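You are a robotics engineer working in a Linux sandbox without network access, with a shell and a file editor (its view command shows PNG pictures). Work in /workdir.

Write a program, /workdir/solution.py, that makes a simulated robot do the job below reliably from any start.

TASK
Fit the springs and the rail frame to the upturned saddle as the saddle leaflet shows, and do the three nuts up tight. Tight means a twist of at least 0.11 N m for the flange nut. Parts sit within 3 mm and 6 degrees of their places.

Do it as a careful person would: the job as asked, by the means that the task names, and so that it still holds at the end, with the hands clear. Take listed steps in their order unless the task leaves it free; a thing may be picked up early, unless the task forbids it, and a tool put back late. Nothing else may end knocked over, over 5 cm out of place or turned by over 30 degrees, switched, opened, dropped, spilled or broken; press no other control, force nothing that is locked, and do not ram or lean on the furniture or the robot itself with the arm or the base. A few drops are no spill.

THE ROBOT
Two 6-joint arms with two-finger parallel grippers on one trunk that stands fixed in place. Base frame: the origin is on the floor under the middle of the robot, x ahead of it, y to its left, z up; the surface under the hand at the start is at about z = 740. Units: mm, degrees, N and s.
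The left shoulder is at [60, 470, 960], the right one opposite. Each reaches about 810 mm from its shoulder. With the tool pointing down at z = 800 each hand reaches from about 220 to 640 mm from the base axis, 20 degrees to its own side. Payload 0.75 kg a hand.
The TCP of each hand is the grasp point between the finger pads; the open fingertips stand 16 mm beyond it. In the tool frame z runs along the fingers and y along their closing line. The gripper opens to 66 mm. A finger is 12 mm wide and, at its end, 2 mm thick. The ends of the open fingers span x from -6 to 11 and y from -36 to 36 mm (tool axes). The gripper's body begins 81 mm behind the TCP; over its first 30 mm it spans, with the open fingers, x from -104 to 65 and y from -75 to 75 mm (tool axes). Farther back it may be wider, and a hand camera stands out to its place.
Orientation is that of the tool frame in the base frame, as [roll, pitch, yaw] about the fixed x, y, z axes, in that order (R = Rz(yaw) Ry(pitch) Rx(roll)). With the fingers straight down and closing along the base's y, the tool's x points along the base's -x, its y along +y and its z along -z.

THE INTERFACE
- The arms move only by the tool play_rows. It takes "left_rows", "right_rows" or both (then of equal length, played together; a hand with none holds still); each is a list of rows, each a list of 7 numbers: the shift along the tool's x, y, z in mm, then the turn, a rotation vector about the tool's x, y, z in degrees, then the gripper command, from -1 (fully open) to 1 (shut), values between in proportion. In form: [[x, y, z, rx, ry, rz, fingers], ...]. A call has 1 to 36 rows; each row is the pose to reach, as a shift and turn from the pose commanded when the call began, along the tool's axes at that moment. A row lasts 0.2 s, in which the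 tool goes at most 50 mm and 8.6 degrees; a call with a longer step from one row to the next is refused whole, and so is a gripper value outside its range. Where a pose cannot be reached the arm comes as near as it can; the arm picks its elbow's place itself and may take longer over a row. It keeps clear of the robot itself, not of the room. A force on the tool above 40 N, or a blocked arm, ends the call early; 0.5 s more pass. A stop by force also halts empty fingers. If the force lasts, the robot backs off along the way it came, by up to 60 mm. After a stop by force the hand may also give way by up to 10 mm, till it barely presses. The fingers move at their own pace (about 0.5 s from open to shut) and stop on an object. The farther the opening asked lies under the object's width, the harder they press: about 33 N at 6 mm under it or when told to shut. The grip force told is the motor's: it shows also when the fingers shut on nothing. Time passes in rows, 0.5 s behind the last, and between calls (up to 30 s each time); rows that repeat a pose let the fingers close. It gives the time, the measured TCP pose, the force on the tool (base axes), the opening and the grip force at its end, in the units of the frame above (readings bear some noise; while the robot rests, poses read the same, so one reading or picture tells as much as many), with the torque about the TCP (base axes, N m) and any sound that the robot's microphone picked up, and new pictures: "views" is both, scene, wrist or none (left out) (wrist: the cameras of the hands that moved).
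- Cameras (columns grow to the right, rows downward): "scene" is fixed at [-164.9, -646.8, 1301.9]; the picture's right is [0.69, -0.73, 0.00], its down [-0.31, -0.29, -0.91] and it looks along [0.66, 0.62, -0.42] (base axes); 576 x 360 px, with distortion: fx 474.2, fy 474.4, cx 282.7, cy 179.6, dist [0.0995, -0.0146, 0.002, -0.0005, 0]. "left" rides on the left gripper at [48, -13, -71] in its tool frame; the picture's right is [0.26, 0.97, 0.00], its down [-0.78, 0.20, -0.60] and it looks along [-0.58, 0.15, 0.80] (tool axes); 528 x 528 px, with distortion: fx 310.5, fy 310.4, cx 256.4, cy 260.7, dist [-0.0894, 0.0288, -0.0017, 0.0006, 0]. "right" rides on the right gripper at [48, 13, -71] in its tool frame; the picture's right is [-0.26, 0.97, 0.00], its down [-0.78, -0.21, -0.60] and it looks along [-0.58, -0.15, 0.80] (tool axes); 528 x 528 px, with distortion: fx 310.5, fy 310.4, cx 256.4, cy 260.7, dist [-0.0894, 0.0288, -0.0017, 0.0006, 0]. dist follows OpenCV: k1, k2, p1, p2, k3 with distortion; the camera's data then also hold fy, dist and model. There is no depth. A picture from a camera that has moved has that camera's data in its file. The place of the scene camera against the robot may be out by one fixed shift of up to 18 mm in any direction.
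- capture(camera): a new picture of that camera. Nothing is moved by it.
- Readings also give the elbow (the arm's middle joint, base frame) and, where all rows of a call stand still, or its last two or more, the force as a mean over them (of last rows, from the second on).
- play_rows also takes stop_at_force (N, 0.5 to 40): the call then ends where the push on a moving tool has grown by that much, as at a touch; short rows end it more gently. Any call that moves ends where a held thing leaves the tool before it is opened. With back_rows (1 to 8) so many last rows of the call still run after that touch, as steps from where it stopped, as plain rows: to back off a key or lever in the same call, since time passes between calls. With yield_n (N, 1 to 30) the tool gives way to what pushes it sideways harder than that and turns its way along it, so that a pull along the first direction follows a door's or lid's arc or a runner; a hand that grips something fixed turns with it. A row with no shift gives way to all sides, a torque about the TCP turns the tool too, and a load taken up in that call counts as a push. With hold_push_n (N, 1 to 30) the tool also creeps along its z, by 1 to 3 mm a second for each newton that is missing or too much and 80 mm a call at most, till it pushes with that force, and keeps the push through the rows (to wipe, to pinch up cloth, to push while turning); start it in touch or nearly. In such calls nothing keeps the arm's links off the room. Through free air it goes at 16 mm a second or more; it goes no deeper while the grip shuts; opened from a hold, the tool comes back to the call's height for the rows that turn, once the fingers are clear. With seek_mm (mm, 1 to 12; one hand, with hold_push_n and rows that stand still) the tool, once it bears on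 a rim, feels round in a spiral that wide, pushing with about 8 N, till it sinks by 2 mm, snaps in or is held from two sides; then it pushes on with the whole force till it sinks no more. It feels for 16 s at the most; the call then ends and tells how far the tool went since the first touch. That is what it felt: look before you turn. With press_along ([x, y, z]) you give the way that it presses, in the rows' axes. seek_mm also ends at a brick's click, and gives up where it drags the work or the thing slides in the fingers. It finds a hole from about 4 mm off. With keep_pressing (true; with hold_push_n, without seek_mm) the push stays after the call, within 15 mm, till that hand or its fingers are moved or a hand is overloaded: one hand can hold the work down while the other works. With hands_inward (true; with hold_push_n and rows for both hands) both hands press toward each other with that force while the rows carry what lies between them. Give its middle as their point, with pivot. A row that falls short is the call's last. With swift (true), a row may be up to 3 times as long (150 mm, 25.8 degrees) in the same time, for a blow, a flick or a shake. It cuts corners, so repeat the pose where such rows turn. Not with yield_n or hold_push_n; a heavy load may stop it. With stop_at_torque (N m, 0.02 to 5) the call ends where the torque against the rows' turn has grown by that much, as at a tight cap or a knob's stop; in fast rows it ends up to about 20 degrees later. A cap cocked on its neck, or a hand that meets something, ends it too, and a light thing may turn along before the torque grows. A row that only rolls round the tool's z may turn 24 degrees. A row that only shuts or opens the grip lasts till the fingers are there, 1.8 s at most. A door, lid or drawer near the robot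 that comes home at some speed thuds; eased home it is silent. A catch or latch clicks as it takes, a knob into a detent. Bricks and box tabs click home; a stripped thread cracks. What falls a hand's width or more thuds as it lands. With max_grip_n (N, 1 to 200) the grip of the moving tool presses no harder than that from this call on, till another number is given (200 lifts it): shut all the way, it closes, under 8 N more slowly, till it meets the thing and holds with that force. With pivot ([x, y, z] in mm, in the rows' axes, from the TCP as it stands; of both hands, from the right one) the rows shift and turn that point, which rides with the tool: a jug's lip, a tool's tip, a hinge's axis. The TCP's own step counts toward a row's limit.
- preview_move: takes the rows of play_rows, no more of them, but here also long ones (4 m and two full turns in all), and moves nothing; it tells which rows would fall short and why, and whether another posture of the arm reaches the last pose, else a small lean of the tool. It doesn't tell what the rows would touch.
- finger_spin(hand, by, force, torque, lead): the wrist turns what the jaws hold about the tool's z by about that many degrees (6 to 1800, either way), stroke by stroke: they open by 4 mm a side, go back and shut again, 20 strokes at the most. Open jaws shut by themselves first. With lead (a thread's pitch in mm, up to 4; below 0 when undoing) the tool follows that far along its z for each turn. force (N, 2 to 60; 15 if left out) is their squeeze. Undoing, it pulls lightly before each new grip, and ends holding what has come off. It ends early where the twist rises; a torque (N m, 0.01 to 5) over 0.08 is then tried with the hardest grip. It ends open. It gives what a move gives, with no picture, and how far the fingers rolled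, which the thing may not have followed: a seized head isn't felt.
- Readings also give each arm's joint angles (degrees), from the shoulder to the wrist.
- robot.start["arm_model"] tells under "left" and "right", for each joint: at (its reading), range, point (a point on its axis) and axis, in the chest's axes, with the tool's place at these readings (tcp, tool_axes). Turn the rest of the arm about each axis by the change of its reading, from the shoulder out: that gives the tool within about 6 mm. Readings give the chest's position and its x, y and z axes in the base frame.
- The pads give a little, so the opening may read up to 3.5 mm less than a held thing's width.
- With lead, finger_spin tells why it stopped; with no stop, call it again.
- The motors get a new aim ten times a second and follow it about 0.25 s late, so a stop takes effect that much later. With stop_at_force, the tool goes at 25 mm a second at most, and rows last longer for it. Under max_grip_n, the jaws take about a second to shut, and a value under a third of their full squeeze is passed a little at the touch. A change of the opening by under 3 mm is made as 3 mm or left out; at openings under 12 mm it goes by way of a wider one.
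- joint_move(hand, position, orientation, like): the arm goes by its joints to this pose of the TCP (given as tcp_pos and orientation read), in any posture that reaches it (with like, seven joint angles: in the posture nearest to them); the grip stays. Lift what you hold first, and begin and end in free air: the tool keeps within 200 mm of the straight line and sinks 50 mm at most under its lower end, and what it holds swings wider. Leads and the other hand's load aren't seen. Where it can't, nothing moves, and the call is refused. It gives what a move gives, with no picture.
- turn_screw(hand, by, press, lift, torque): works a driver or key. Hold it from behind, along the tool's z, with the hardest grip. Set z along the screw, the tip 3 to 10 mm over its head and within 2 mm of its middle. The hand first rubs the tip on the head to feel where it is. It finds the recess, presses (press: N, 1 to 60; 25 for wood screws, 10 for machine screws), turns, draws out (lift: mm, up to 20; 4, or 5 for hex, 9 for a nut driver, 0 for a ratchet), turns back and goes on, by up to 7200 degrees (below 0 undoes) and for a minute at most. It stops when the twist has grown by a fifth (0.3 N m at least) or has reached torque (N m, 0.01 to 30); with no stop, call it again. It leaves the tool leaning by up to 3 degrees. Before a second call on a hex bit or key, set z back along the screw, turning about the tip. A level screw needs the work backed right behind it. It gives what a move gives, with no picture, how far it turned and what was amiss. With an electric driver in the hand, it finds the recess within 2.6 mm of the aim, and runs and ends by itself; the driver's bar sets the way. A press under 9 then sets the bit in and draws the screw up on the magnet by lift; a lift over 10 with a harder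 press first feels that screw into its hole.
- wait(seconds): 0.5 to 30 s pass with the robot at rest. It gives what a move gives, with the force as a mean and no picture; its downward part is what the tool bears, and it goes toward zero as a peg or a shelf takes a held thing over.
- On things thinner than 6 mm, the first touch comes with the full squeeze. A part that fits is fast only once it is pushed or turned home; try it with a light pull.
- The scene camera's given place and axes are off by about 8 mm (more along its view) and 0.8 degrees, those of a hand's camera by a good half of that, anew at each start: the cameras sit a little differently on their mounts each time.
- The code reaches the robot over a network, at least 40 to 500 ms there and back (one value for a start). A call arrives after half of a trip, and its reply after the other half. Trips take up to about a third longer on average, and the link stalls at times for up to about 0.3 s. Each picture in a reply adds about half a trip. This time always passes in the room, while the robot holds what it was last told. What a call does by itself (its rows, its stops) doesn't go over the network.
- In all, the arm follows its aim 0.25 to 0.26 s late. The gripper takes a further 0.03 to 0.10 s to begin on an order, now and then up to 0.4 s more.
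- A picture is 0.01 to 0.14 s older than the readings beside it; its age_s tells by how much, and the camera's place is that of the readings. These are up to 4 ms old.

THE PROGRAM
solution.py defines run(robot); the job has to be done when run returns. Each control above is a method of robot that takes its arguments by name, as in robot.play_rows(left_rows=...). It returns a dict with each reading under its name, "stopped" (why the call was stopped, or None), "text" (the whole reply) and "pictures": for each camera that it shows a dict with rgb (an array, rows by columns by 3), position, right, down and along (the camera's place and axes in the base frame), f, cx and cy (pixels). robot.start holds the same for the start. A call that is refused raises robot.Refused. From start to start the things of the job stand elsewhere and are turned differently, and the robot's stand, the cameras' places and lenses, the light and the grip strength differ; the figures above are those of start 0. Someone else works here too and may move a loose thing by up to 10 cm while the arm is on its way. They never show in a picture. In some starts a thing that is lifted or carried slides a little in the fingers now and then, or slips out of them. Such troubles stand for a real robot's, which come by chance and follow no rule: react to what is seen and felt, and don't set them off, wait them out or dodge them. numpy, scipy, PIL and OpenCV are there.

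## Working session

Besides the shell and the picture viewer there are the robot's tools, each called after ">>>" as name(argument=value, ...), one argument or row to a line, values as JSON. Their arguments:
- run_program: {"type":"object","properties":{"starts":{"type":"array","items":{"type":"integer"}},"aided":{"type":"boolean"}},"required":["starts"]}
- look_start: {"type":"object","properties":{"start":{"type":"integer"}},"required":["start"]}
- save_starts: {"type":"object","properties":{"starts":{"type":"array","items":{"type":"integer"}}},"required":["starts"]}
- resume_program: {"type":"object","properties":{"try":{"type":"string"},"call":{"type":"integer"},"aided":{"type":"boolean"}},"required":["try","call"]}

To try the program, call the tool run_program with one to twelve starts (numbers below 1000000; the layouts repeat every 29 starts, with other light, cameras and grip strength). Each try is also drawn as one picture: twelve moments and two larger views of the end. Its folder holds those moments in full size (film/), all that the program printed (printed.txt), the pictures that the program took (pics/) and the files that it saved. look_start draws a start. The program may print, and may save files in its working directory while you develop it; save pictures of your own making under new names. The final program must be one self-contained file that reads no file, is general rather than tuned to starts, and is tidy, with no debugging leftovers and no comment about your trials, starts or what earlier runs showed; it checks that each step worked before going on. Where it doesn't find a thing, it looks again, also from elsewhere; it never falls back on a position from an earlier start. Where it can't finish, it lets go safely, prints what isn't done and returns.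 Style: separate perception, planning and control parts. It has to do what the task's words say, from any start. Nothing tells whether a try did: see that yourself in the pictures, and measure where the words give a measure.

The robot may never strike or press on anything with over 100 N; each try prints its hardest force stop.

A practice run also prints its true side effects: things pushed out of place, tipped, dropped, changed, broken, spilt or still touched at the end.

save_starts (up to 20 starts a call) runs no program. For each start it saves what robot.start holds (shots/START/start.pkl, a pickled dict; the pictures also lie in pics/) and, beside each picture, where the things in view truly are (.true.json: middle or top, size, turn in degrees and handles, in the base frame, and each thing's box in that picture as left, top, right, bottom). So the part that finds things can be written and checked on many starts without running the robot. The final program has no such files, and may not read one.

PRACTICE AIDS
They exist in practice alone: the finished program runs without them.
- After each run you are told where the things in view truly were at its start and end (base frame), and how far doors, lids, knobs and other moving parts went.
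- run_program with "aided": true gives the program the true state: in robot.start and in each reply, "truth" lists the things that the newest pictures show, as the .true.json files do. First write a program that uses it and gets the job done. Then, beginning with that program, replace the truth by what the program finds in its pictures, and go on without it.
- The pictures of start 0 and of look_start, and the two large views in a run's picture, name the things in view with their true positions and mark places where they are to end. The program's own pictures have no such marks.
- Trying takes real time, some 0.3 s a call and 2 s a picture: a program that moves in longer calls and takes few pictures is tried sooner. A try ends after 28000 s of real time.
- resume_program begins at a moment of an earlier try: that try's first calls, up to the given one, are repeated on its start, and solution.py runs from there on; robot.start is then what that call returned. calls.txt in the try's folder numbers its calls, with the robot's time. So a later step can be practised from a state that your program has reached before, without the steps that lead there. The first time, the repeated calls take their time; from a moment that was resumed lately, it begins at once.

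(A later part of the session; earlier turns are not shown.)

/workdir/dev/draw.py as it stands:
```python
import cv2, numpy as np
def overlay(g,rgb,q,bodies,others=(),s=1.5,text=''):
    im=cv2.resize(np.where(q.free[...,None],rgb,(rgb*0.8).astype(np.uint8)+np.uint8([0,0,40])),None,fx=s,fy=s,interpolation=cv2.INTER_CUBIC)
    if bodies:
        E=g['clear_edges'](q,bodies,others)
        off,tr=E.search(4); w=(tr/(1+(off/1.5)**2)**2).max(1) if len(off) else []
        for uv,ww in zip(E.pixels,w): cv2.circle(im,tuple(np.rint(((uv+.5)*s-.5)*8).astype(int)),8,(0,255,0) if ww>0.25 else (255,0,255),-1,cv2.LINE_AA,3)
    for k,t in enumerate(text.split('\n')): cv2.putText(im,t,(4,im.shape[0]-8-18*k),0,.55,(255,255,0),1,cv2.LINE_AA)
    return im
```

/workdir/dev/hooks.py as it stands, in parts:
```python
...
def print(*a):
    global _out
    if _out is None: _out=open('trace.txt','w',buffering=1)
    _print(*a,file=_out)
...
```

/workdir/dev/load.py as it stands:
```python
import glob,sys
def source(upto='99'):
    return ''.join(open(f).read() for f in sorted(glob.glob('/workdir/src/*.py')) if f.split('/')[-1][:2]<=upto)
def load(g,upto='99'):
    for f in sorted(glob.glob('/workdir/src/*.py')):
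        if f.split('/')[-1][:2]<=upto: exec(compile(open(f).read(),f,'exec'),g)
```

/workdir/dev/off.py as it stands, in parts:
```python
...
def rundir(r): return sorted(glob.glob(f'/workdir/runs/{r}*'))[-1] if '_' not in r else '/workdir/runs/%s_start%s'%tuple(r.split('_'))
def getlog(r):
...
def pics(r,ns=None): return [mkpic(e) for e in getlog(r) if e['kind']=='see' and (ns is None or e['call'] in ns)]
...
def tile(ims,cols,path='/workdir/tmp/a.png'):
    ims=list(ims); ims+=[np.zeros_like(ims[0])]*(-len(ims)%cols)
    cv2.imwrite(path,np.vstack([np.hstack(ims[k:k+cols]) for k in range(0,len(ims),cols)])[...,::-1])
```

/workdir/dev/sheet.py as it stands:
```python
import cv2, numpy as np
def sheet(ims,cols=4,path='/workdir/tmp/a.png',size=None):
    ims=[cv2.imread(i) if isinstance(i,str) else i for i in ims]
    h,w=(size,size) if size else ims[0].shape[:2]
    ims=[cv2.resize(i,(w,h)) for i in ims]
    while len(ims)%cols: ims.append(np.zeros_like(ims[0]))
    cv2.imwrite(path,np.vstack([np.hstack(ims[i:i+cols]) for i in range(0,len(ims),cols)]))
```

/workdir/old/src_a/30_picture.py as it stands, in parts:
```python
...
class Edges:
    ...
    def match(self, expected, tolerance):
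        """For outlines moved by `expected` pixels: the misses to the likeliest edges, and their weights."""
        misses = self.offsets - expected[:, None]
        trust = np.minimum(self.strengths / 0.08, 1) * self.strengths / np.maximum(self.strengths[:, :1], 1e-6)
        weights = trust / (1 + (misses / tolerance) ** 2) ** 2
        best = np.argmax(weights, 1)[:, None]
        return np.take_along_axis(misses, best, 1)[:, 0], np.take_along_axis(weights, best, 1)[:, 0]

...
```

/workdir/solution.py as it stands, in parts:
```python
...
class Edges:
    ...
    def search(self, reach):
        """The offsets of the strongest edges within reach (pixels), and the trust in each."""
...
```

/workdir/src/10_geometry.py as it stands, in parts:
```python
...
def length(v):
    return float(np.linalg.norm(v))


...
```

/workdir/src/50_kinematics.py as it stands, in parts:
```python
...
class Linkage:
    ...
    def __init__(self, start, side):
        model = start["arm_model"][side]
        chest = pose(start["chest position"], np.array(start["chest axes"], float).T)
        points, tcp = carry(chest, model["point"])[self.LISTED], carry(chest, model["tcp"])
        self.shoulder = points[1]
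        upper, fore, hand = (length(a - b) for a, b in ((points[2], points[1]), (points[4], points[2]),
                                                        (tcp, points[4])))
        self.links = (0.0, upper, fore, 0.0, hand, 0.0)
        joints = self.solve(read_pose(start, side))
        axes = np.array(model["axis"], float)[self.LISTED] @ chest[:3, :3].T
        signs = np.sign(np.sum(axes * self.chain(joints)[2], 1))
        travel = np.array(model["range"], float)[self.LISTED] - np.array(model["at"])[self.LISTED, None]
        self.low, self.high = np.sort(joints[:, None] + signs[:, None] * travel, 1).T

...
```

View /workdir/runs/041_start275/film.png

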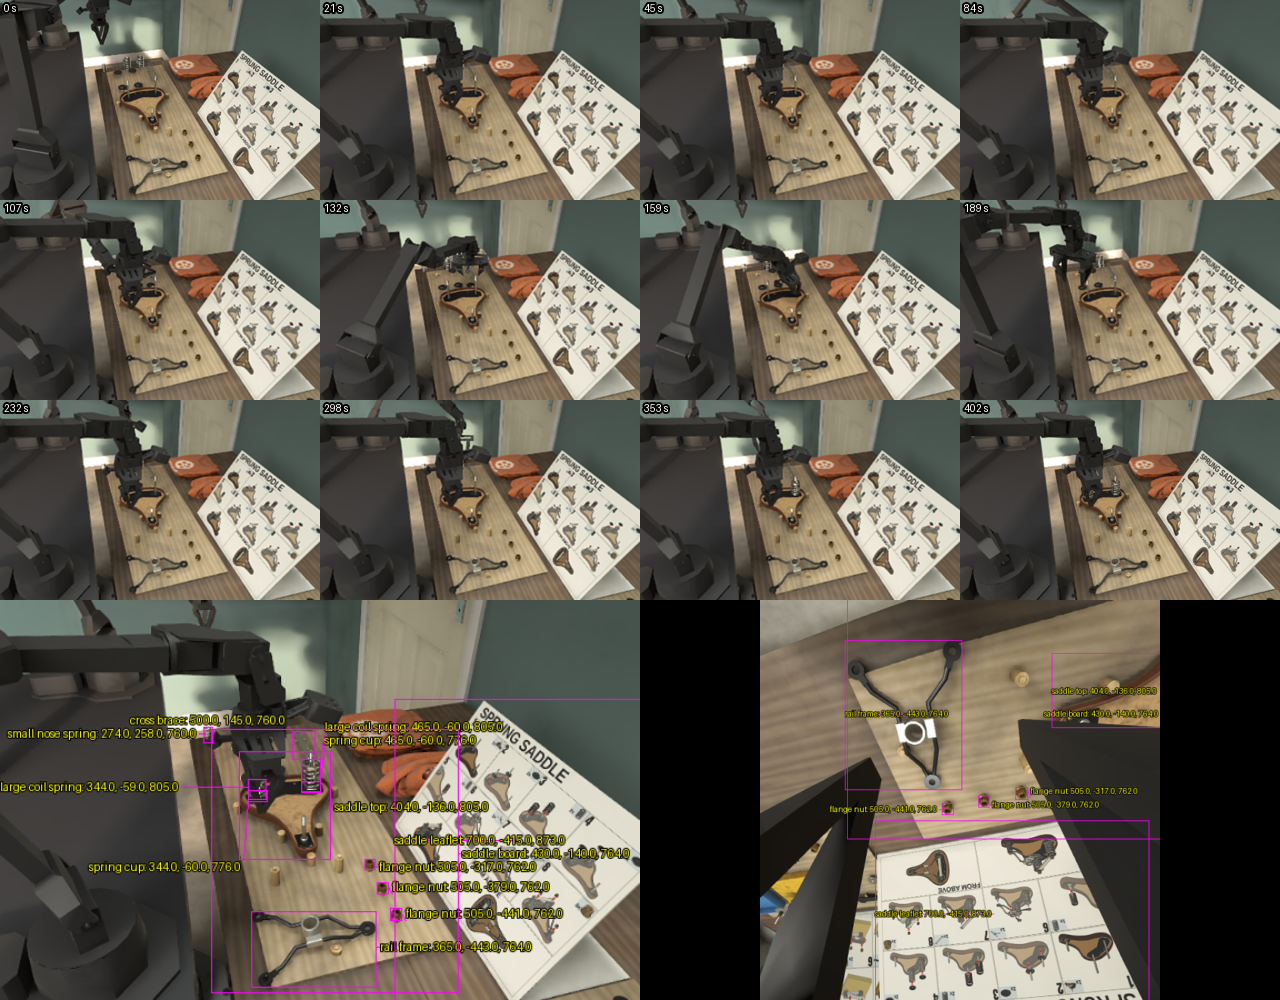

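```bash
cd /workdir/dev; cat > t_cmp.py <<'EOF'
from off import *
good=pics('041_275',[90,92,93,94,99,100])
ims=[]
for q in good:
    d=json.load(open(q.e['stem']+'.json')); print(q.n,d['position'],d['along'])
    im=q.rgb.copy(); cv2.putText(im,f'good {q.n}',(4,20),0,.7,(255,255,0),2); ims.append(im)
bad=[]
for n in ('077','080','081','082','083','088'):
    im=np.ascontiguousarray(cv2.imread(f'/workdir/runs/040_start275/pics/{n}_left.png')[...,::-1]); cv2.putText(im,f'bad {n}',(4,20),0,.7,(255,255,0),2); bad.append(im)
    d=json.load(open(f'/workdir/runs/040_start275/pics/{n}_left.json')); print(n,d['position'],d['along'])
crop=lambda im: np.ascontiguousarray(np.vstack([im[:26,:264],im[:360,150:414]]))
tile([cv2.resize(crop(i),None,fx=1.15,fy=1.15) for i in ims+bad],6)
EOF
python3 t_cmp.py
```

```text
90 [469.6, 336.3, 858.4] [-0.0339, -0.9149, -0.4025]
92 [412.5, 2.1, 953.9] [0.5985, -0.6976, -0.3937]
93 [412.4, 3.1, 937.3] [0.5933, -0.6872, -0.4194]
94 [413.7, 3.5, 867.9] [0.5917, -0.6987, -0.4021]
99 [415.2, 4.1, 868.7] [0.6016, -0.6941, -0.3955]
100 [413.5, 4.4, 862.3] [0.5985, -0.6895, -0.4079]
077 [319.2, 221.5, 855.8] [0.8159, 0.3994, -0.4181]
080 [413.1, 2.0, 955.5] [0.5915, -0.7054, -0.3907]
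081 [414.2, 1.8, 954.3] [0.5973, -0.7024, -0.387]
082 [413.7, 3.1, 931.9] [0.5878, -0.6909, -0.4209]
083 [414.3, 1.9, 869.4] [0.6059, -0.692, -0.3923]
088 [415.5, 0.2, 868.4] [0.6052, -0.6916, -0.3942]
```

View /workdir/tmp/a.png

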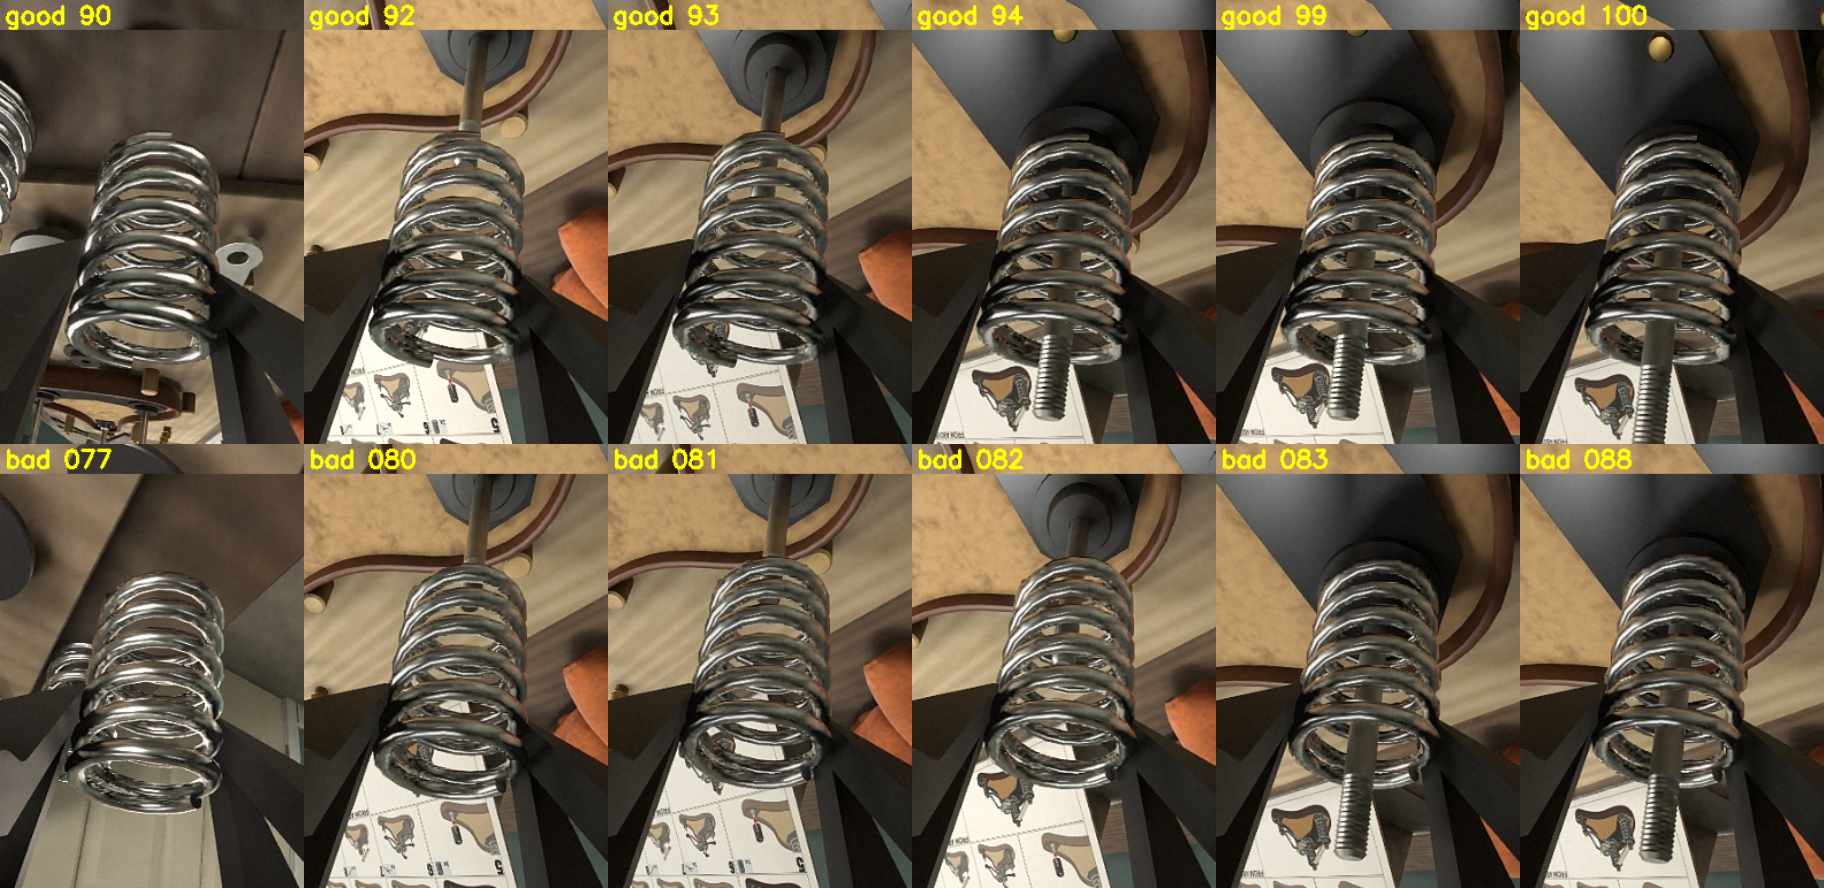

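```bash
cd /workdir; cat > dev/peek.py <<'EOF'
def run(robot):
    s=robot.start
    print(s['stopped']); print(s['text'][:1500])
    for t in s.get('truth',[]):
        if any(k in t['name'] for k in ('spring','saddle top')): print(t)
EOF
cp dev/peek.py solution.py
```

```text
(no output)
```

>>> resume_program(
  try="040_start275",
  call=97,
  aided=true,
)

```text
start 275: the program ran to its end; ended at 260 s after 0 calls; force stops 0; side effects: sd spring is still touched; picture: runs/042_start275/film.png
truly, at the start (base frame, mm): spring cup middle [335.0, 50.0, 761.0], turned -90.0 degrees; spring cup middle [335.0, 190.0, 757.0], turned -90.0 degrees; large coil spring middle [394.0, 253.0, 770.0], turned -91.0 degrees; spring cup middle [410.0, 50.0, 761.0], turned -90.0 degrees; spring cup middle [410.0, 190.0, 757.0], turned -90.0 degrees; large coil spring middle [464.0, 251.0, 770.0], turned 81.0 degrees; small nose spring middle [274.0, 258.0, 760.0], turned -121.0 degrees; rail frame middle [365.0, -443.0, 764.0], turned -6.0 degrees; cross brace middle [500.0, 145.0, 760.0], turned -90.0 degrees; flange nut middle [505.0, -317.0, 762.0], turned -90.0 degrees; flange nut middle [505.0, -379.0, 762.0], turned -90.0 degrees; flange nut middle [505.0, -441.0, 762.0], turned -90.0 degrees; saddle top middle [405.0, -135.0, 805.0], turned -90.0 degrees; saddle board middle [430.0, -140.0, 764.0], turned -90.0 degrees
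truly, at the end (base frame, mm): spring cup middle [462.0, -57.0, 776.0], turned -120.0 degrees; spring cup middle [335.0, 190.0, 757.0], turned -90.0 degrees; large coil spring middle [463.0, -57.0, 892.0], turned -167.0 degrees; spring cup middle [343.0, -61.0, 776.0], turned -76.0 degrees; spring cup middle [410.0, 190.0, 757.0], turned -90.0 degrees; large coil spring middle [464.0, 251.0, 770.0], turned 81.0 degrees; small nose spring middle [274.0, 258.0, 760.0], turned -121.0 degrees; rail frame middle [365.0, -443.0, 764.0], turned -6.0 degrees; cross brace middle [500.0, 145.0, 760.0], turned -90.0 degrees; flange nut middle [505.0, -317.0, 762.0], turned -90.0 degrees; flange nut middle [505.0, -379.0, 762.0], turned -90.0 degrees; flange nut middle [505.0, -441.0, 762.0], turned -90.0 degrees; saddle top middle [405.0, -134.0, 805.0], turned -88.0 degrees; saddle board middle [430.0, -140.0, 764.0], turned -90.0 degrees; orange t-shirt middle [737.0, -85.0, 766.0], its own corners (two of the hem, then the upper outer ends) [[714.0, -30.0, 746.0], [761.0, -55.0, 742.0], [703.0, -94.0, 741.0], [883.0, -83.0, 747.0]], the middle of its top edge [775.0, -124.0, 742.0], 20% lying open; folded orange t-shirt middle [725.0, 142.0, 771.0], turned -89.0 degrees
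None
time: 260.2
left_tcp_pos: [462.7, -56.1, 918.8]
left_orientation: [-178.2, 30.4, 123.9]
left_force: [9.0, -12.3, -0.7]
left_torque: [0.02, 0.12, -0.03]
left_opening: 37.4
left_grasp_force: 32.6
left_joint angles: [51.3, 48.2, 0.0, 46.4, 5.1, 55.3, -7.1]
left_elbow: [225.0, 264.1, 1115.1]
right_tcp_pos: [306.0, -384.0, 1004.9]
right_orientation: [179.6, -1.0, 179.7]
right_force: [0.7, -0.7, -0.1]
right_torque: [0.0, -0.02, 0.01]
right_opening: 53.8
right_grasp_force: 0.0
right_joint angles: [18.7, -17.0, 0.0, 118.4, 0.7, 79.4, 18.8]
right_elbow: [31.1, -480.1, 1264.0]
left joints allow a turn about the tool's z of: [160.0, -180.0]
chest position: [0.0, -0.0, 960.0]
chest axes: [[1.0, 0.0, 0.0], [0.0, 1.0, 0.0], [0.0, 0.0, 1.0]]
{'name': 'spring cup', 'centre': [462.0, -57.0, 776.0], 'size': [42.0, 42.0, 9.0], 'yaw': -120.0, 'tilt': 0, 'foot_top_z': [772.0, 781.0]}
{'name': 'spring cup', 'centre': [335.0, 190.0, 757.0], 'size': [42.0, 42.0, 9.0], 'yaw': -90.0, 'tilt': 180, 'foot_top_z': [753.0, 762.0]}
{'name': 'large coil spring', 'centre': [463.0, -57.0, 892.0], 'size': [40.0, 38.0, 60.0], 'yaw': -167.0, 'tilt': 1, 'foot_top_z': [862.0, 922.0]}
{'name': 'spring cup', 'centre': [343.0, -61.0, 776.0], 'size': [42.0, 42.0, 9.0], 'yaw': -76.0, 'tilt': 0, 'foot_top_z': [772.0, 781.0]}
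{'name': 'spring cup', 'centre': [410.0, 190.0, 757.0], 'size': [42.0, 42.0, 9.0], 'yaw': -90.0, 'tilt': 180, 'foot_top_z': [753.0, 762.0]}
{'name': 'large coil spring', 'centre': [464.0, 251.0, 770.0], 'size': [40.0, 38.0, 60.0], 'yaw': 81.0, 'tilt': 0, 'foot_top_z': [740.0, 800.0]}
{'name': 'small nose spring', 'centre': [274.0, 258.0, 760.0], 'size': [24.0, 23.0, 40.0], 'yaw': -121.0, 'tilt': 0, 'foot_top_z': [740.0, 780.0]}
{'name': 'saddle top', 'centre': [405.0, -134.0, 805.0], 'size': [259.0, 200.0, 112.0], 'yaw': -88.0, 'tilt': 0, 'foot_top_z': [749.0, 861.0]}
```

>>> resume_program(
  try="040_start275",
  call=98,
  aided=true,
)

```text
start 275: the program ran to its end; ended at 265 s after 0 calls; force stops 0; side effects: sd spring is still touched; picture: runs/043_start275/film.png
truly, at the start (base frame, mm): spring cup middle [335.0, 50.0, 761.0], turned -90.0 degrees; spring cup middle [335.0, 190.0, 757.0], turned -90.0 degrees; large coil spring middle [394.0, 253.0, 770.0], turned -91.0 degrees; spring cup middle [410.0, 50.0, 761.0], turned -90.0 degrees; spring cup middle [410.0, 190.0, 757.0], turned -90.0 degrees; large coil spring middle [464.0, 251.0, 770.0], turned 81.0 degrees; small nose spring middle [274.0, 258.0, 760.0], turned -121.0 degrees; rail frame middle [365.0, -443.0, 764.0], turned -6.0 degrees; cross brace middle [500.0, 145.0, 760.0], turned -90.0 degrees; flange nut middle [505.0, -317.0, 762.0], turned -90.0 degrees; flange nut middle [505.0, -379.0, 762.0], turned -90.0 degrees; flange nut middle [505.0, -441.0, 762.0], turned -90.0 degrees; saddle top middle [405.0, -135.0, 805.0], turned -90.0 degrees; saddle board middle [430.0, -140.0, 764.0], turned -90.0 degrees
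truly, at the end (base frame, mm): spring cup middle [462.0, -57.0, 777.0], turned -120.0 degrees; spring cup middle [335.0, 190.0, 757.0], turned -90.0 degrees; large coil spring middle [467.0, -45.0, 818.0], turned -173.0 degrees; spring cup middle [343.0, -60.0, 779.0], turned -76.0 degrees; small nose spring middle [274.0, 258.0, 760.0], turned -121.0 degrees; rail frame middle [365.0, -443.0, 764.0], turned -6.0 degrees; cross brace middle [500.0, 145.0, 760.0], turned -90.0 degrees; flange nut middle [505.0, -317.0, 762.0], turned -90.0 degrees; flange nut middle [505.0, -379.0, 762.0], turned -90.0 degrees; flange nut middle [505.0, -441.0, 762.0], turned -90.0 degrees; saddle top middle [405.0, -133.0, 808.0], turned -88.0 degrees; saddle board middle [430.0, -140.0, 764.0], turned -90.0 degrees; orange t-shirt middle [737.0, -85.0, 766.0], its own corners (two of the hem, then the upper outer ends) [[714.0, -30.0, 746.0], [761.0, -55.0, 742.0], [703.0, -94.0, 741.0], [883.0, -83.0, 747.0]], the middle of its top edge [775.0, -124.0, 742.0], 20% lying open; folded orange t-shirt middle [725.0, 142.0, 771.0], turned -89.0 degrees; folded orange t-shirt middle [730.0, 148.0, 750.0], turned -91.0 degrees; saddle leaflet middle [700.0, -415.0, 873.0], turned -90.0 degrees
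None
time: 265.1
left_tcp_pos: [468.7, -40.9, 846.1]
left_orientation: [-177.7, 32.4, 118.9]
left_force: [-7.0, -7.7, 1.2]
left_torque: [-0.22, 0.18, -0.01]
left_opening: 37.4
left_grasp_force: 32.6
left_joint angles: [48.6, 49.4, 0.0, 59.1, 13.7, 41.0, -21.1]
left_elbow: [236.0, 270.1, 1110.1]
right_tcp_pos: [306.0, -384.0, 1005.0]
right_orientation: [179.6, -1.0, 179.7]
right_force: [0.7, -0.7, -0.1]
right_torque: [0.0, -0.02, 0.01]
right_opening: 53.8
right_grasp_force: 0.0
right_joint angles: [18.7, -17.0, 0.0, 118.4, 0.7, 79.4, 18.9]
right_elbow: [31.1, -480.1, 1264.0]
left joints allow a turn about the tool's z of: [150.0, -190.0]
chest position: [-0.1, -0.2, 960.0]
chest axes: [[1.0, 0.0, 0.0002], [0.0, 1.0, 0.0002], [-0.0002, -0.0002, 1.0]]
{'name': 'spring cup', 'centre': [462.0, -57.0, 777.0], 'size': [42.0, 42.0, 9.0], 'yaw': -120.0, 'tilt': 2, 'foot_top_z': [772.0, 782.0]}
{'name': 'spring cup', 'centre': [335.0, 190.0, 757.0], 'size': [42.0, 42.0, 9.0], 'yaw': -90.0, 'tilt': 180, 'foot_top_z': [753.0, 762.0]}
{'name': 'large coil spring', 'centre': [467.0, -45.0, 818.0], 'size': [40.0, 38.0, 60.0], 'yaw': -173.0, 'tilt': 2, 'foot_top_z': [787.0, 849.0]}
{'name': 'spring cup', 'centre': [343.0, -60.0, 779.0], 'size': [42.0, 42.0, 9.0], 'yaw': -76.0, 'tilt': 2, 'foot_top_z': [773.0, 784.0]}
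{'name': 'small nose spring', 'centre': [274.0, 258.0, 760.0], 'size': [24.0, 23.0, 40.0], 'yaw': -121.0, 'tilt': 0, 'foot_top_z': [740.0, 780.0]}
{'name': 'saddle top', 'centre': [405.0, -133.0, 808.0], 'size': [259.0, 200.0, 112.0], 'yaw': -88.0, 'tilt': 2, 'foot_top_z': [748.0, 869.0]}
```

```bash
cd /workdir; cp old/solution_035.py solution.py; python3 - <<'EOF'
import glob,re,collections
C=collections.Counter()
for f in sorted(glob.glob('runs/0[2-4]*/trace.txt')):
    if f[5:8]<'023': continue
    for b in open(f).read().split('PLAN ')[1:]:
        kind=b.split(' left')[0].split(' right')[0]
        if 'spring' in kind and 'cup' not in kind:
            b=b.split('STEP')[0]
            for g,t in enumerate(b.split('  _thread')[1:]):
                n=t.split('_lower')[0].split('SAY')[0].count('_align'); C[kind,g,n,'ok' if '_lower' in b else 'fail']+=1
                if n>2: print(f,kind,g,n)
for k in sorted(C): print(k,C[k])
print()
for f in sorted(glob.glob('runs/0[2-4]*/trace.txt')):
    L=open(f).read().split('\n'); plan=''
    for i,l in enumerate(L):
        if l.startswith('PLAN'): plan=l
        if 'held thing left' in l and 'TEXT' in l:
            nxt=[x for x in L[i:i+400] if 'FOUND '+plan.split(' left')[0].split(' right')[0][5:] in x][:2]
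            print(f[5:17],plan.split(' cost')[0][5:],'from',plan.split('from')[1].split('to')[0],'| at',re.search(r'tip (\[.*?\])',L[i+1]).group(1) if 'tip' in L[i+1] else '', '|',[x.split('[')[1].split(']')[0] for x in nxt])
EOF
grep -n "def find_on_saddle" -A32 src/60_scene.py; grep -n "def sits" -A10 src/*.py; grep -n "def leaflet_steps" -B22 -A20 src/40_kit.py
```

```text
runs/023_start76/trace.txt large spring 1 3
runs/023_start79/trace.txt large spring 0 4
runs/029_start186/trace.txt nose spring 1 3
runs/033_start219/trace.txt large spring 1 7
('large spring', 0, 1, 'ok') 105
('large spring', 0, 2, 'fail') 10
('large spring', 0, 4, 'fail') 1
('large spring', 1, 1, 'fail') 1
('large spring', 1, 1, 'ok') 101
('large spring', 1, 2, 'ok') 2
('large spring', 1, 3, 'ok') 1
('large spring', 1, 7, 'ok') 1
('nose spring', 0, 1, 'ok') 44
('nose spring', 0, 2, 'fail') 5
('nose spring', 1, 1, 'ok') 42
('nose spring', 1, 2, 'ok') 1
('nose spring', 1, 3, 'ok') 1

020_start7/t nose spring left from  [-46.7 248.2 0.0]  | at [-45.1 244.1 50.4] | ['-46.0 248.0 0.0']
022_start39/ rail frame right from  [-79.9 -312.6 12.1]  | at [-67.1 -264.8 111.4] | ['-66.4 -278.5 15.6']
022_start51/ flange nut right from  [74.8 -301.4 8.0]  | at [-23.6 -91.6 82.6] | []
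022_start54/ nose spring left from  [-194.7 394.8 2.8]  | at [-165.3 267.2 78.2] | ['-185.4 340.8 -2.9']
022_start54/ flange nut right from  [75.1 -176.8 8.0]  | at [-24.3 -93.1 82.6] | []
022_start60/ flange nut right from  [75.0 -301.4 8.0]  | at  | []
024_start98/ rail frame right from  [-40.0 -240.8 35.5]  | at [-39.3 -247.4 82.2] | []
025_start127 cross brace left from  [70.5 285.5 9.0]  | at [70.3 283.5 34.6] | []
025_start128 rail frame right from  [-88.9 -255.6 15.0]  | at [-85.8 -260.6 51.6] | []
027_start154 flange nut right from  [75.5 -301.1 8.0]  | at [-10.5 -97.9 100.2] | []
027_start164 large spring left from  [-171.3 225.4 -9.0]  | at [-12.6 114.2 137.9] | ['-19.9 258.6 0.0', '-47.6 138.5 19.8']
027_start164 cross brace left from  [70.7 285.6 9.0]  | at [51.1 251.0 65.2] | ['64.9 282.5 9.4']
027_start166 upper spring cup left from  [-19.7 330.3 4.0]  | at [26.9 113.9 129.9] | ['-95.0 330.2 4.0', '-95.0 330.3 4.0']
029_start179 large spring left from  [-38.8 399.5 -9.0]  | at [-39.4 400.1 57.1] | ['-41.8 402.3 -9.0', '-41.6 402.2 -9.0']
033_start227 nose spring left from  [127.3 191.2 0.0]  | at [72.5 90.1 123.5] | ['123.3 71.6 11.8']
036_start260 large spring left from  [-177.9 382.3 -9.0]  | at [-171.3 381.7 59.8] | ['-142.5 240.6 19.8']
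170:    def find_on_saddle(self, part, pictures):
171-        """The pose of a part near where it ought to be on the saddle; None if the pictures do not show it there."""
172-        kind = part.kind
173-        if kind is LOWER_CUP:
174-            return part.pose if shows_rings(part, pictures[0], self.saddle) else None
175-        fit = self.refit(part, pictures, *((1.5, 3.0, 3.0, 20.0 if kind is NUT else 1.0) if part.sharp else (3.0, 5.0, 4.0)))
176-        if (fit.share + filling(Part(kind, fit.pose), pictures)) / 2 < 1.2 * kind.least_share:
177-            return None
178-        miss = Part(kind, fit.pose).middle - part.middle
179-        centred_by_collar = not part.sharp and abs(miss[2]) < 3 and length(miss[:2]) < 7
180-        return part.pose if centred_by_collar else fit.pose
181-
182-    def discover(self, kind, pictures, wanted):
183-        """Adds to the loose parts those of a kind that the pictures show plainly. Gives guesses at more."""
184-        sighted = self._sight_parts(kind, pictures, Map(pictures, self.LOW, self.HIGH), wanted, False)
185-        plain = [part for part, share in sighted if share > kind.least_share + (0.05 if part.sharp else 0.25)
186-                 and (part.seated or kind in (FRAME, LARGE_SPRING, NOSE_SPRING))]
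187-        self._add_loose(plain, wanted)
188-        return [part for part, _ in sighted if not self.overlaps(part)]
189-
190-    def discover_near(self, kind, pictures, wanted, spot, reach):
191-        """Adds to the loose parts those of a kind that close pictures show round a spot, however they have fallen."""
192-        sighted = self._sight_parts(kind, pictures, Map(pictures, spot[:2] - reach, spot[:2] + reach), wanted, True)
193-        self._add_loose([part for part, share in sighted if share > part.least_share], wanted)
194-
195-    def _add_loose(self, parts, wanted):
196-        limit = len(self.loose) + wanted
197-        for part in parts:
198-            if len(self.loose) < limit and not self.overlaps(part):
199-                self.loose.append(part)
200-
201-    def _sight_parts(self, kind, pictures, seen, wanted, fallen):
202-        """Parts that would explain the map, the likeliest first, each with the share of its outline that is seen."""
src/60_scene.py:310:def sits(where, place):
src/60_scene.py-311-    """Whether a part is at its place, as far as a picture can tell."""
src/60_scene.py-312-    miss = twist_between(where, place)
src/60_scene.py-313-    return length(miss[:2]) < 3.5 and abs(miss[2]) < 3.5 and angle_between(where[:3, 2], place[:3, 2]) < 6
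src/60_scene.py-314-
src/60_scene.py-315-
src/60_scene.py-316-def resting_poses(part, eye):
src/60_scene.py-317-    """Poses of rest that look like the part's own from the eye: square on a support, or leaning off the board's edge."""
src/60_scene.py-318-    kind = part.kind
src/60_scene.py-319-    mark = kind.height * (0.5 if part.sharp else 1.0) * Z_AXIS      # the point of it that is seen best
src/60_scene.py-320-    sight, upright = carry(part.pose, mark) - eye, turn(swing(part.pose[:3, 2], Z_AXIS)) @ part.pose[:3, :3]
211-
212-    def like_poses(self):
213-        """The poses that it may be taken to have: a spring is the same end for end."""
214-        flipped = self.pose @ pose((0, 0, self.kind.height), turn(180 * Y_AXIS))
215-        return [self.pose, flipped] if self.lying and not self.sharp else [self.pose]
216-
217-
218-class Step:
219-    """A part and its place in the saddle's frame.
220-
221-    gates: the heights over that place at which it has to pass over something, the highest first;
222-    drop: the height at which it is let go.
223-    """
224-
225-    def __init__(self, kind, stud, z, collar=None, drop=0.0):
226-        x, y, tip = STUD_TIPS[stud]
227-        self.kind, self.drop, self.tried = kind, drop, False
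228-        self.place = pose({FRAME: (0, 0, z), BRACE: (0, y, z)}.get(kind, (x, y, z)))
229-        self.gates = [tip - z] + ([collar] if collar else [])
230-        self.name = kind.name if kind.period > 60 else f"{kind.name} on the {('near', 'far', 'nose')[stud]} stud"
231-
232-
233:def leaflet_steps():
234-    """The parts in the order in which the leaflet puts them on."""
235-    rear = (1, 0)
236-    return ([Step(LOWER_CUP, stud, PLATE_TOP, drop=4.8) for stud in rear]
237-            + [Step(LARGE_SPRING, stud, 26.3, collar=6.0) for stud in rear]
238-            + [Step(UPPER_CUP, stud, 80.2) for stud in rear]
239-            + [Step(NOSE_SPRING, 2, 22.7, collar=7.3), Step(FRAME, 0, 89.2), Step(BRACE, 0, 92.2)]
240-            + [Step(NUT, stud, STUD_TIPS[stud, 2] - NUT_SLIDES) for stud in (*rear, 2)])
241-
242-
243-# ======================================================================================
244-# The hand, in the tool's frame
245-# ======================================================================================
246-
247-FULL_OPENING = 66.0
248-FINGERTIP = np.array([4.7, 0.0, 15.7])      # midway between the ends of the two fingers
249-MOUNTS = {"left": pose((48.2, -12.8, -71), turn((-31.16, -23.98, 72.43))),
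250-          "right": pose((48.2, 12.8, -71), turn((-25.68, -33.36, 100.79)))}
251-FINGER_CORNERS = [np.array(corners, float) for corners in (      # y counts from the finger's tip outward
252-    [(10.2, 0.2, 15.7), (-0.8, 0.1, 15.6), (10, 3, 15.7), (-0.8, 3, 15.6),
253-     (-26, 7, -53), (22, 5.5, -42), (20.5, 26, -40), (-24, 28, -53)],Traceback (most recent call last):
  File "<stdin>", line 20, in <module>
IndexError: list index out of range
```

```bash
cd /workdir/dev; cat > t_gate.py <<'EOF'
from off import *
import re
def truths(r):
    out={}
    for e in getlog(r):
        if e['kind']=='call':
            T=e['reply'].get('truth') or []; B=[t for t in T if t['name']=='saddle top']
            out[e['call']]=T
    return out
for r in ('033_219','029_186','023_76'):
    TT=truths(r); tr=open(rundir(r)+'/trace.txt').read()
    for b in tr.split('PLAN ')[1:]:
        kind=b.split(' left')[0].split(' right')[0]; b=b.split('STEP')[0]; ts=b.split('  _thread')
        if 'cup' in kind or len(ts)<3 or ts[2].count('_align')<3: continue
        print(r,b.split('\n')[0]); name='large coil spring' if 'large' in kind else 'small nose spring'
        for seg in ts[2].split('_dip')[1:]:
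            c=int(re.search(r' c(\d+) ',seg).group(1)); m=re.search(r'miss (\[.*?\])',seg).group(1)
            S=[t for t in TT[c] if t['name']==name and t['centre'][2]>785]; st=[t for t in TT[c] if t['name']=='spring cup' and abs(t['centre'][2]-776)<3]
            print('  ',c,'believed miss',m,'true',[(t['centre'],t['tilt']) for t in S],[t['centre'] for t in st])
E=[]
for f_ in glob.glob('/workdir/runs/03[0-3]*/trace.txt'):
    for l in open(f_):
        m=re.match(r'  [lr] c\d+ .* err \[(.*?)\]',l)
        if m and 'STOPPED' not in l: E.append((length(np.array(m.group(1).split(),float)[:3]),f_[14:27],l[:130]))
E.sort(reverse=True); print(len(E))
for e in E[:8]: print(round(e[0],1),e[1],e[2])
EOF
python3 t_gate.py; cd ..; grep -l "" runs/0[2-4]*/trace.txt | while read f; do awk -v f=$f '/^PLAN .*spring (left|right)/{p=1;n=0;l=0} /^  _thread/{n++} /^  _lower/{l=1} /^(STEP|SAY|JOB)/{if(p&&n&&!l)print f,$0; p=0}' $f; done | cut -c1-150 | head -20
```

```text
033_219 large spring left cost 1.9+0.4 pitch 4->15 yaw 76->-60 from [-150.8 388.1 -4.0] to [-85.7 79.2 26.3]
   78 believed miss [-1.1 -0.4 -4.5 -0.4 -0.4 -0.0] true [([343.0, -57.0, 814.0], 12), ([463.0, -61.0, 805.0], 0)] [[464.0, -60.0, 776.0], [344.0, -61.0, 776.0]]
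   79 believed miss [-0.9 -0.6 -4.4 -0.6 -0.3 -0.3] true [([343.0, -57.0, 814.0], 12), ([463.0, -61.0, 805.0], 0)] [[464.0, -60.0, 776.0], [344.0, -61.0, 776.0]]
   83 believed miss [-1.5 0.6 -4.6 -0.9 -0.1 -0.2] true [([343.0, -58.0, 814.0], 12), ([463.0, -61.0, 805.0], 0)] [[464.0, -60.0, 776.0], [344.0, -61.0, 776.0]]
   84 believed miss [-1.4 -0.6 -4.5 -1.3 -0.1 -0.4] true [([343.0, -57.0, 814.0], 12), ([463.0, -61.0, 805.0], 0)] [[464.0, -60.0, 776.0], [344.0, -61.0, 776.0]]
   87 believed miss [0.9 -0.4 -4.1 -0.4 -0.0 0.0] true [([341.0, -57.0, 814.0], 10), ([463.0, -61.0, 805.0], 0)] [[464.0, -60.0, 776.0], [344.0, -61.0, 776.0]]
   88 believed miss [0.3 1.0 -4.1 -0.2 0.2 0.0] true [([342.0, -58.0, 814.0], 10), ([463.0, -61.0, 805.0], 0)] [[464.0, -60.0, 776.0], [344.0, -61.0, 776.0]]
   92 believed miss [-3.2 0.9 -4.1 -0.6 0.1 -0.0] true [([345.0, -59.0, 814.0], 11), ([463.0, -61.0, 805.0], 0)] [[464.0, -60.0, 776.0], [344.0, -61.0, 776.0]]
   93 believed miss [-4.2 2.3 -4.1 -0.5 0.4 -0.0] true [([346.0, -60.0, 814.0], 10), ([463.0, -61.0, 805.0], 0)] [[464.0, -60.0, 776.0], [344.0, -61.0, 776.0]]
   97 believed miss [2.0 -0.5 -4.1 -0.6 -0.3 -0.4] true [([340.0, -58.0, 814.0], 10), ([463.0, -61.0, 805.0], 0)] [[464.0, -60.0, 776.0], [344.0, -61.0, 776.0]]
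   98 believed miss [1.8 -0.1 -4.2 -0.6 -0.1 -0.5] true [([340.0, -57.0, 814.0], 10), ([463.0, -61.0, 805.0], 0)] [[464.0, -60.0, 776.0], [344.0, -60.0, 776.0]]
   101 believed miss [0.0 -2.4 -4.2 -0.4 -0.4 -0.1] true [([342.0, -55.0, 814.0], 10), ([463.0, -61.0, 805.0], 0)] [[464.0, -60.0, 776.0], [344.0, -60.0, 776.0]]
   102 believed miss [-0.1 -2.5 -4.1 -0.4 -0.3 -0.3] true [([342.0, -55.0, 814.0], 10), ([463.0, -61.0, 805.0], 0)] [[464.0, -60.0, 776.0], [344.0, -60.0, 776.0]]
   107 believed miss [1.2 1.8 -4.1 -0.2 -0.8 -0.3] true [([341.0, -59.0, 814.0], 10), ([463.0, -61.0, 805.0], 0)] [[464.0, -60.0, 776.0], [344.0, -60.0, 776.0]]
   108 believed miss [0.9 1.9 -4.0 -0.2 -0.8 -0.2] true [([342.0, -59.0, 814.0], 10), ([463.0, -61.0, 805.0], 0)] [[464.0, -60.0, 776.0], [344.0, -60.0, 776.0]]
029_186 nose spring left cost 1.6+1.4 pitch 35->35 yaw 20->-59 from [132.9 288.4 0.0] to [-24.7 -88.5 22.7]
   129 believed miss [-1.9 0.8 -9.1 -0.1 0.1 -0.4] true [([407.0, -131.0, 800.0], 0)] [[343.0, 41.0, 776.0], [463.0, 42.0, 776.0]]
   135 believed miss [-1.5 2.0 -9.0 -0.1 0.1 0.2] true [([407.0, -132.0, 800.0], 1)] [[344.0, 41.0, 776.0], [463.0, 42.0, 776.0]]
   139 believed miss [0.4 -1.6 -1.7 -0.6 -0.4 -0.2] true [([405.0, -129.0, 792.0], 2)] [[343.0, 41.0, 776.0], [463.0, 42.0, 776.0]]
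023_76 large spring right cost 0.2+0.1 pitch 13->10 yaw 121->45 from [-166.6 203.6 -4.0] to [35.1 79.8 26.3]
   53 believed miss [-2.6 -1.1 -5.3 0.7 0.4 0.5] true [([467.0, -58.0, 811.0], 0)] [[464.0, -60.0, 776.0], [345.0, -60.0, 776.0]]
   56 believed miss [-3.0 -3.1 -5.3 0.3 0.4 -0.1] true [([468.0, -56.0, 811.0], 1)] [[465.0, -60.0, 776.0], [345.0, -60.0, 776.0]]
   61 believed miss [1.0 2.4 0.4 0.6 -0.5 -0.0] true [([464.0, -61.0, 805.0], 1)] [[464.0, -60.0, 776.0], [345.0, -60.0, 776.0]]
5311
12.6 033_start219/   r c208 t594 rt1072 tip [-24.6 -2.0 128.9] err [2.7 1.5 12.2 1.3 -0.8 -0.1] q [37 -48 68 15 74 73] F [-3 -2 8] tw -0.00 op 28.4

12.0 033_start228/   l c92 t294 rt496 tip [34.4 80.1 97.7] err [1.7 -1.1 11.8 -0.8 -0.7 -0.2] q [-49 -26 41 3 36 -12] F [4 -6 4] tw 0.01 op 40.8

11.7 033_start235/   l c190 t576 rt1048 tip [36.2 77.8 119.3] err [1.9 -1.5 11.4 -0.7 -0.9 -0.0] q [-35 -36 47 -4 72 8] F [3 -0 6] tw -0.03 op 13.1

11.4 033_start239/   l c94 t251 rt457 tip [36.8 79.2 97.6] err [1.7 -0.7 11.3 -0.4 -0.7 -0.2] q [-35 -28 37 -4 63 -9] F [3 -3 10] tw -0.07 op 39.6

11.0 033_start235/   l c198 t592 rt1090 tip [36.8 76.6 118.5] err [2.3 -1.7 10.6 -0.7 -0.8 -0.0] q [-35 -35 45 -5 73 8] F [-1 2 5] tw -0.05 op 13.1

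10.5 031_start203/   r c91 t265 rt387 tip [-21.9 -87.0 88.0] err [2.6 2.6 9.8 0.7 -0.8 0.0] q [44 -33 47 0 71 -2] F [-3 -3 5] tw 0.04 op 12.9

10.4 031_start203/   r c94 t271 rt402 tip [-20.6 -86.1 87.7] err [2.7 3.3 9.5 0.7 -0.6 0.1] q [44 -33 47 0 72 -2] F [3 3 3] tw -0.02 op 12.9

9.7 033_start225/   r c229 t761 rt1344 tip [-23.8 -89.6 86.5] err [2.7 1.9 9.1 0.5 -0.7 -0.0] q [36 -42 65 -0 71 2] F [-2 -1 8] tw -0.00 op 13.2

runs/022_start3/trace.txt SAY c172 t454 rt972 Setback: the nose spring does not go onto its stud.
runs/022_start3/trace.txt SAY c230 t637 rt1336 Setback: the nose spring is not held rightly.
runs/022_start45/trace.txt SAY c114 t295 rt470 Setback: the large spring does not go onto its stud.
runs/023_start79/trace.txt SAY c66 t200 rt346 Setback: the large spring is not held rightly.
runs/033_start219/trace.txt SAY c109 t305 rt600 Setback: the large spring does not go onto its stud.
```

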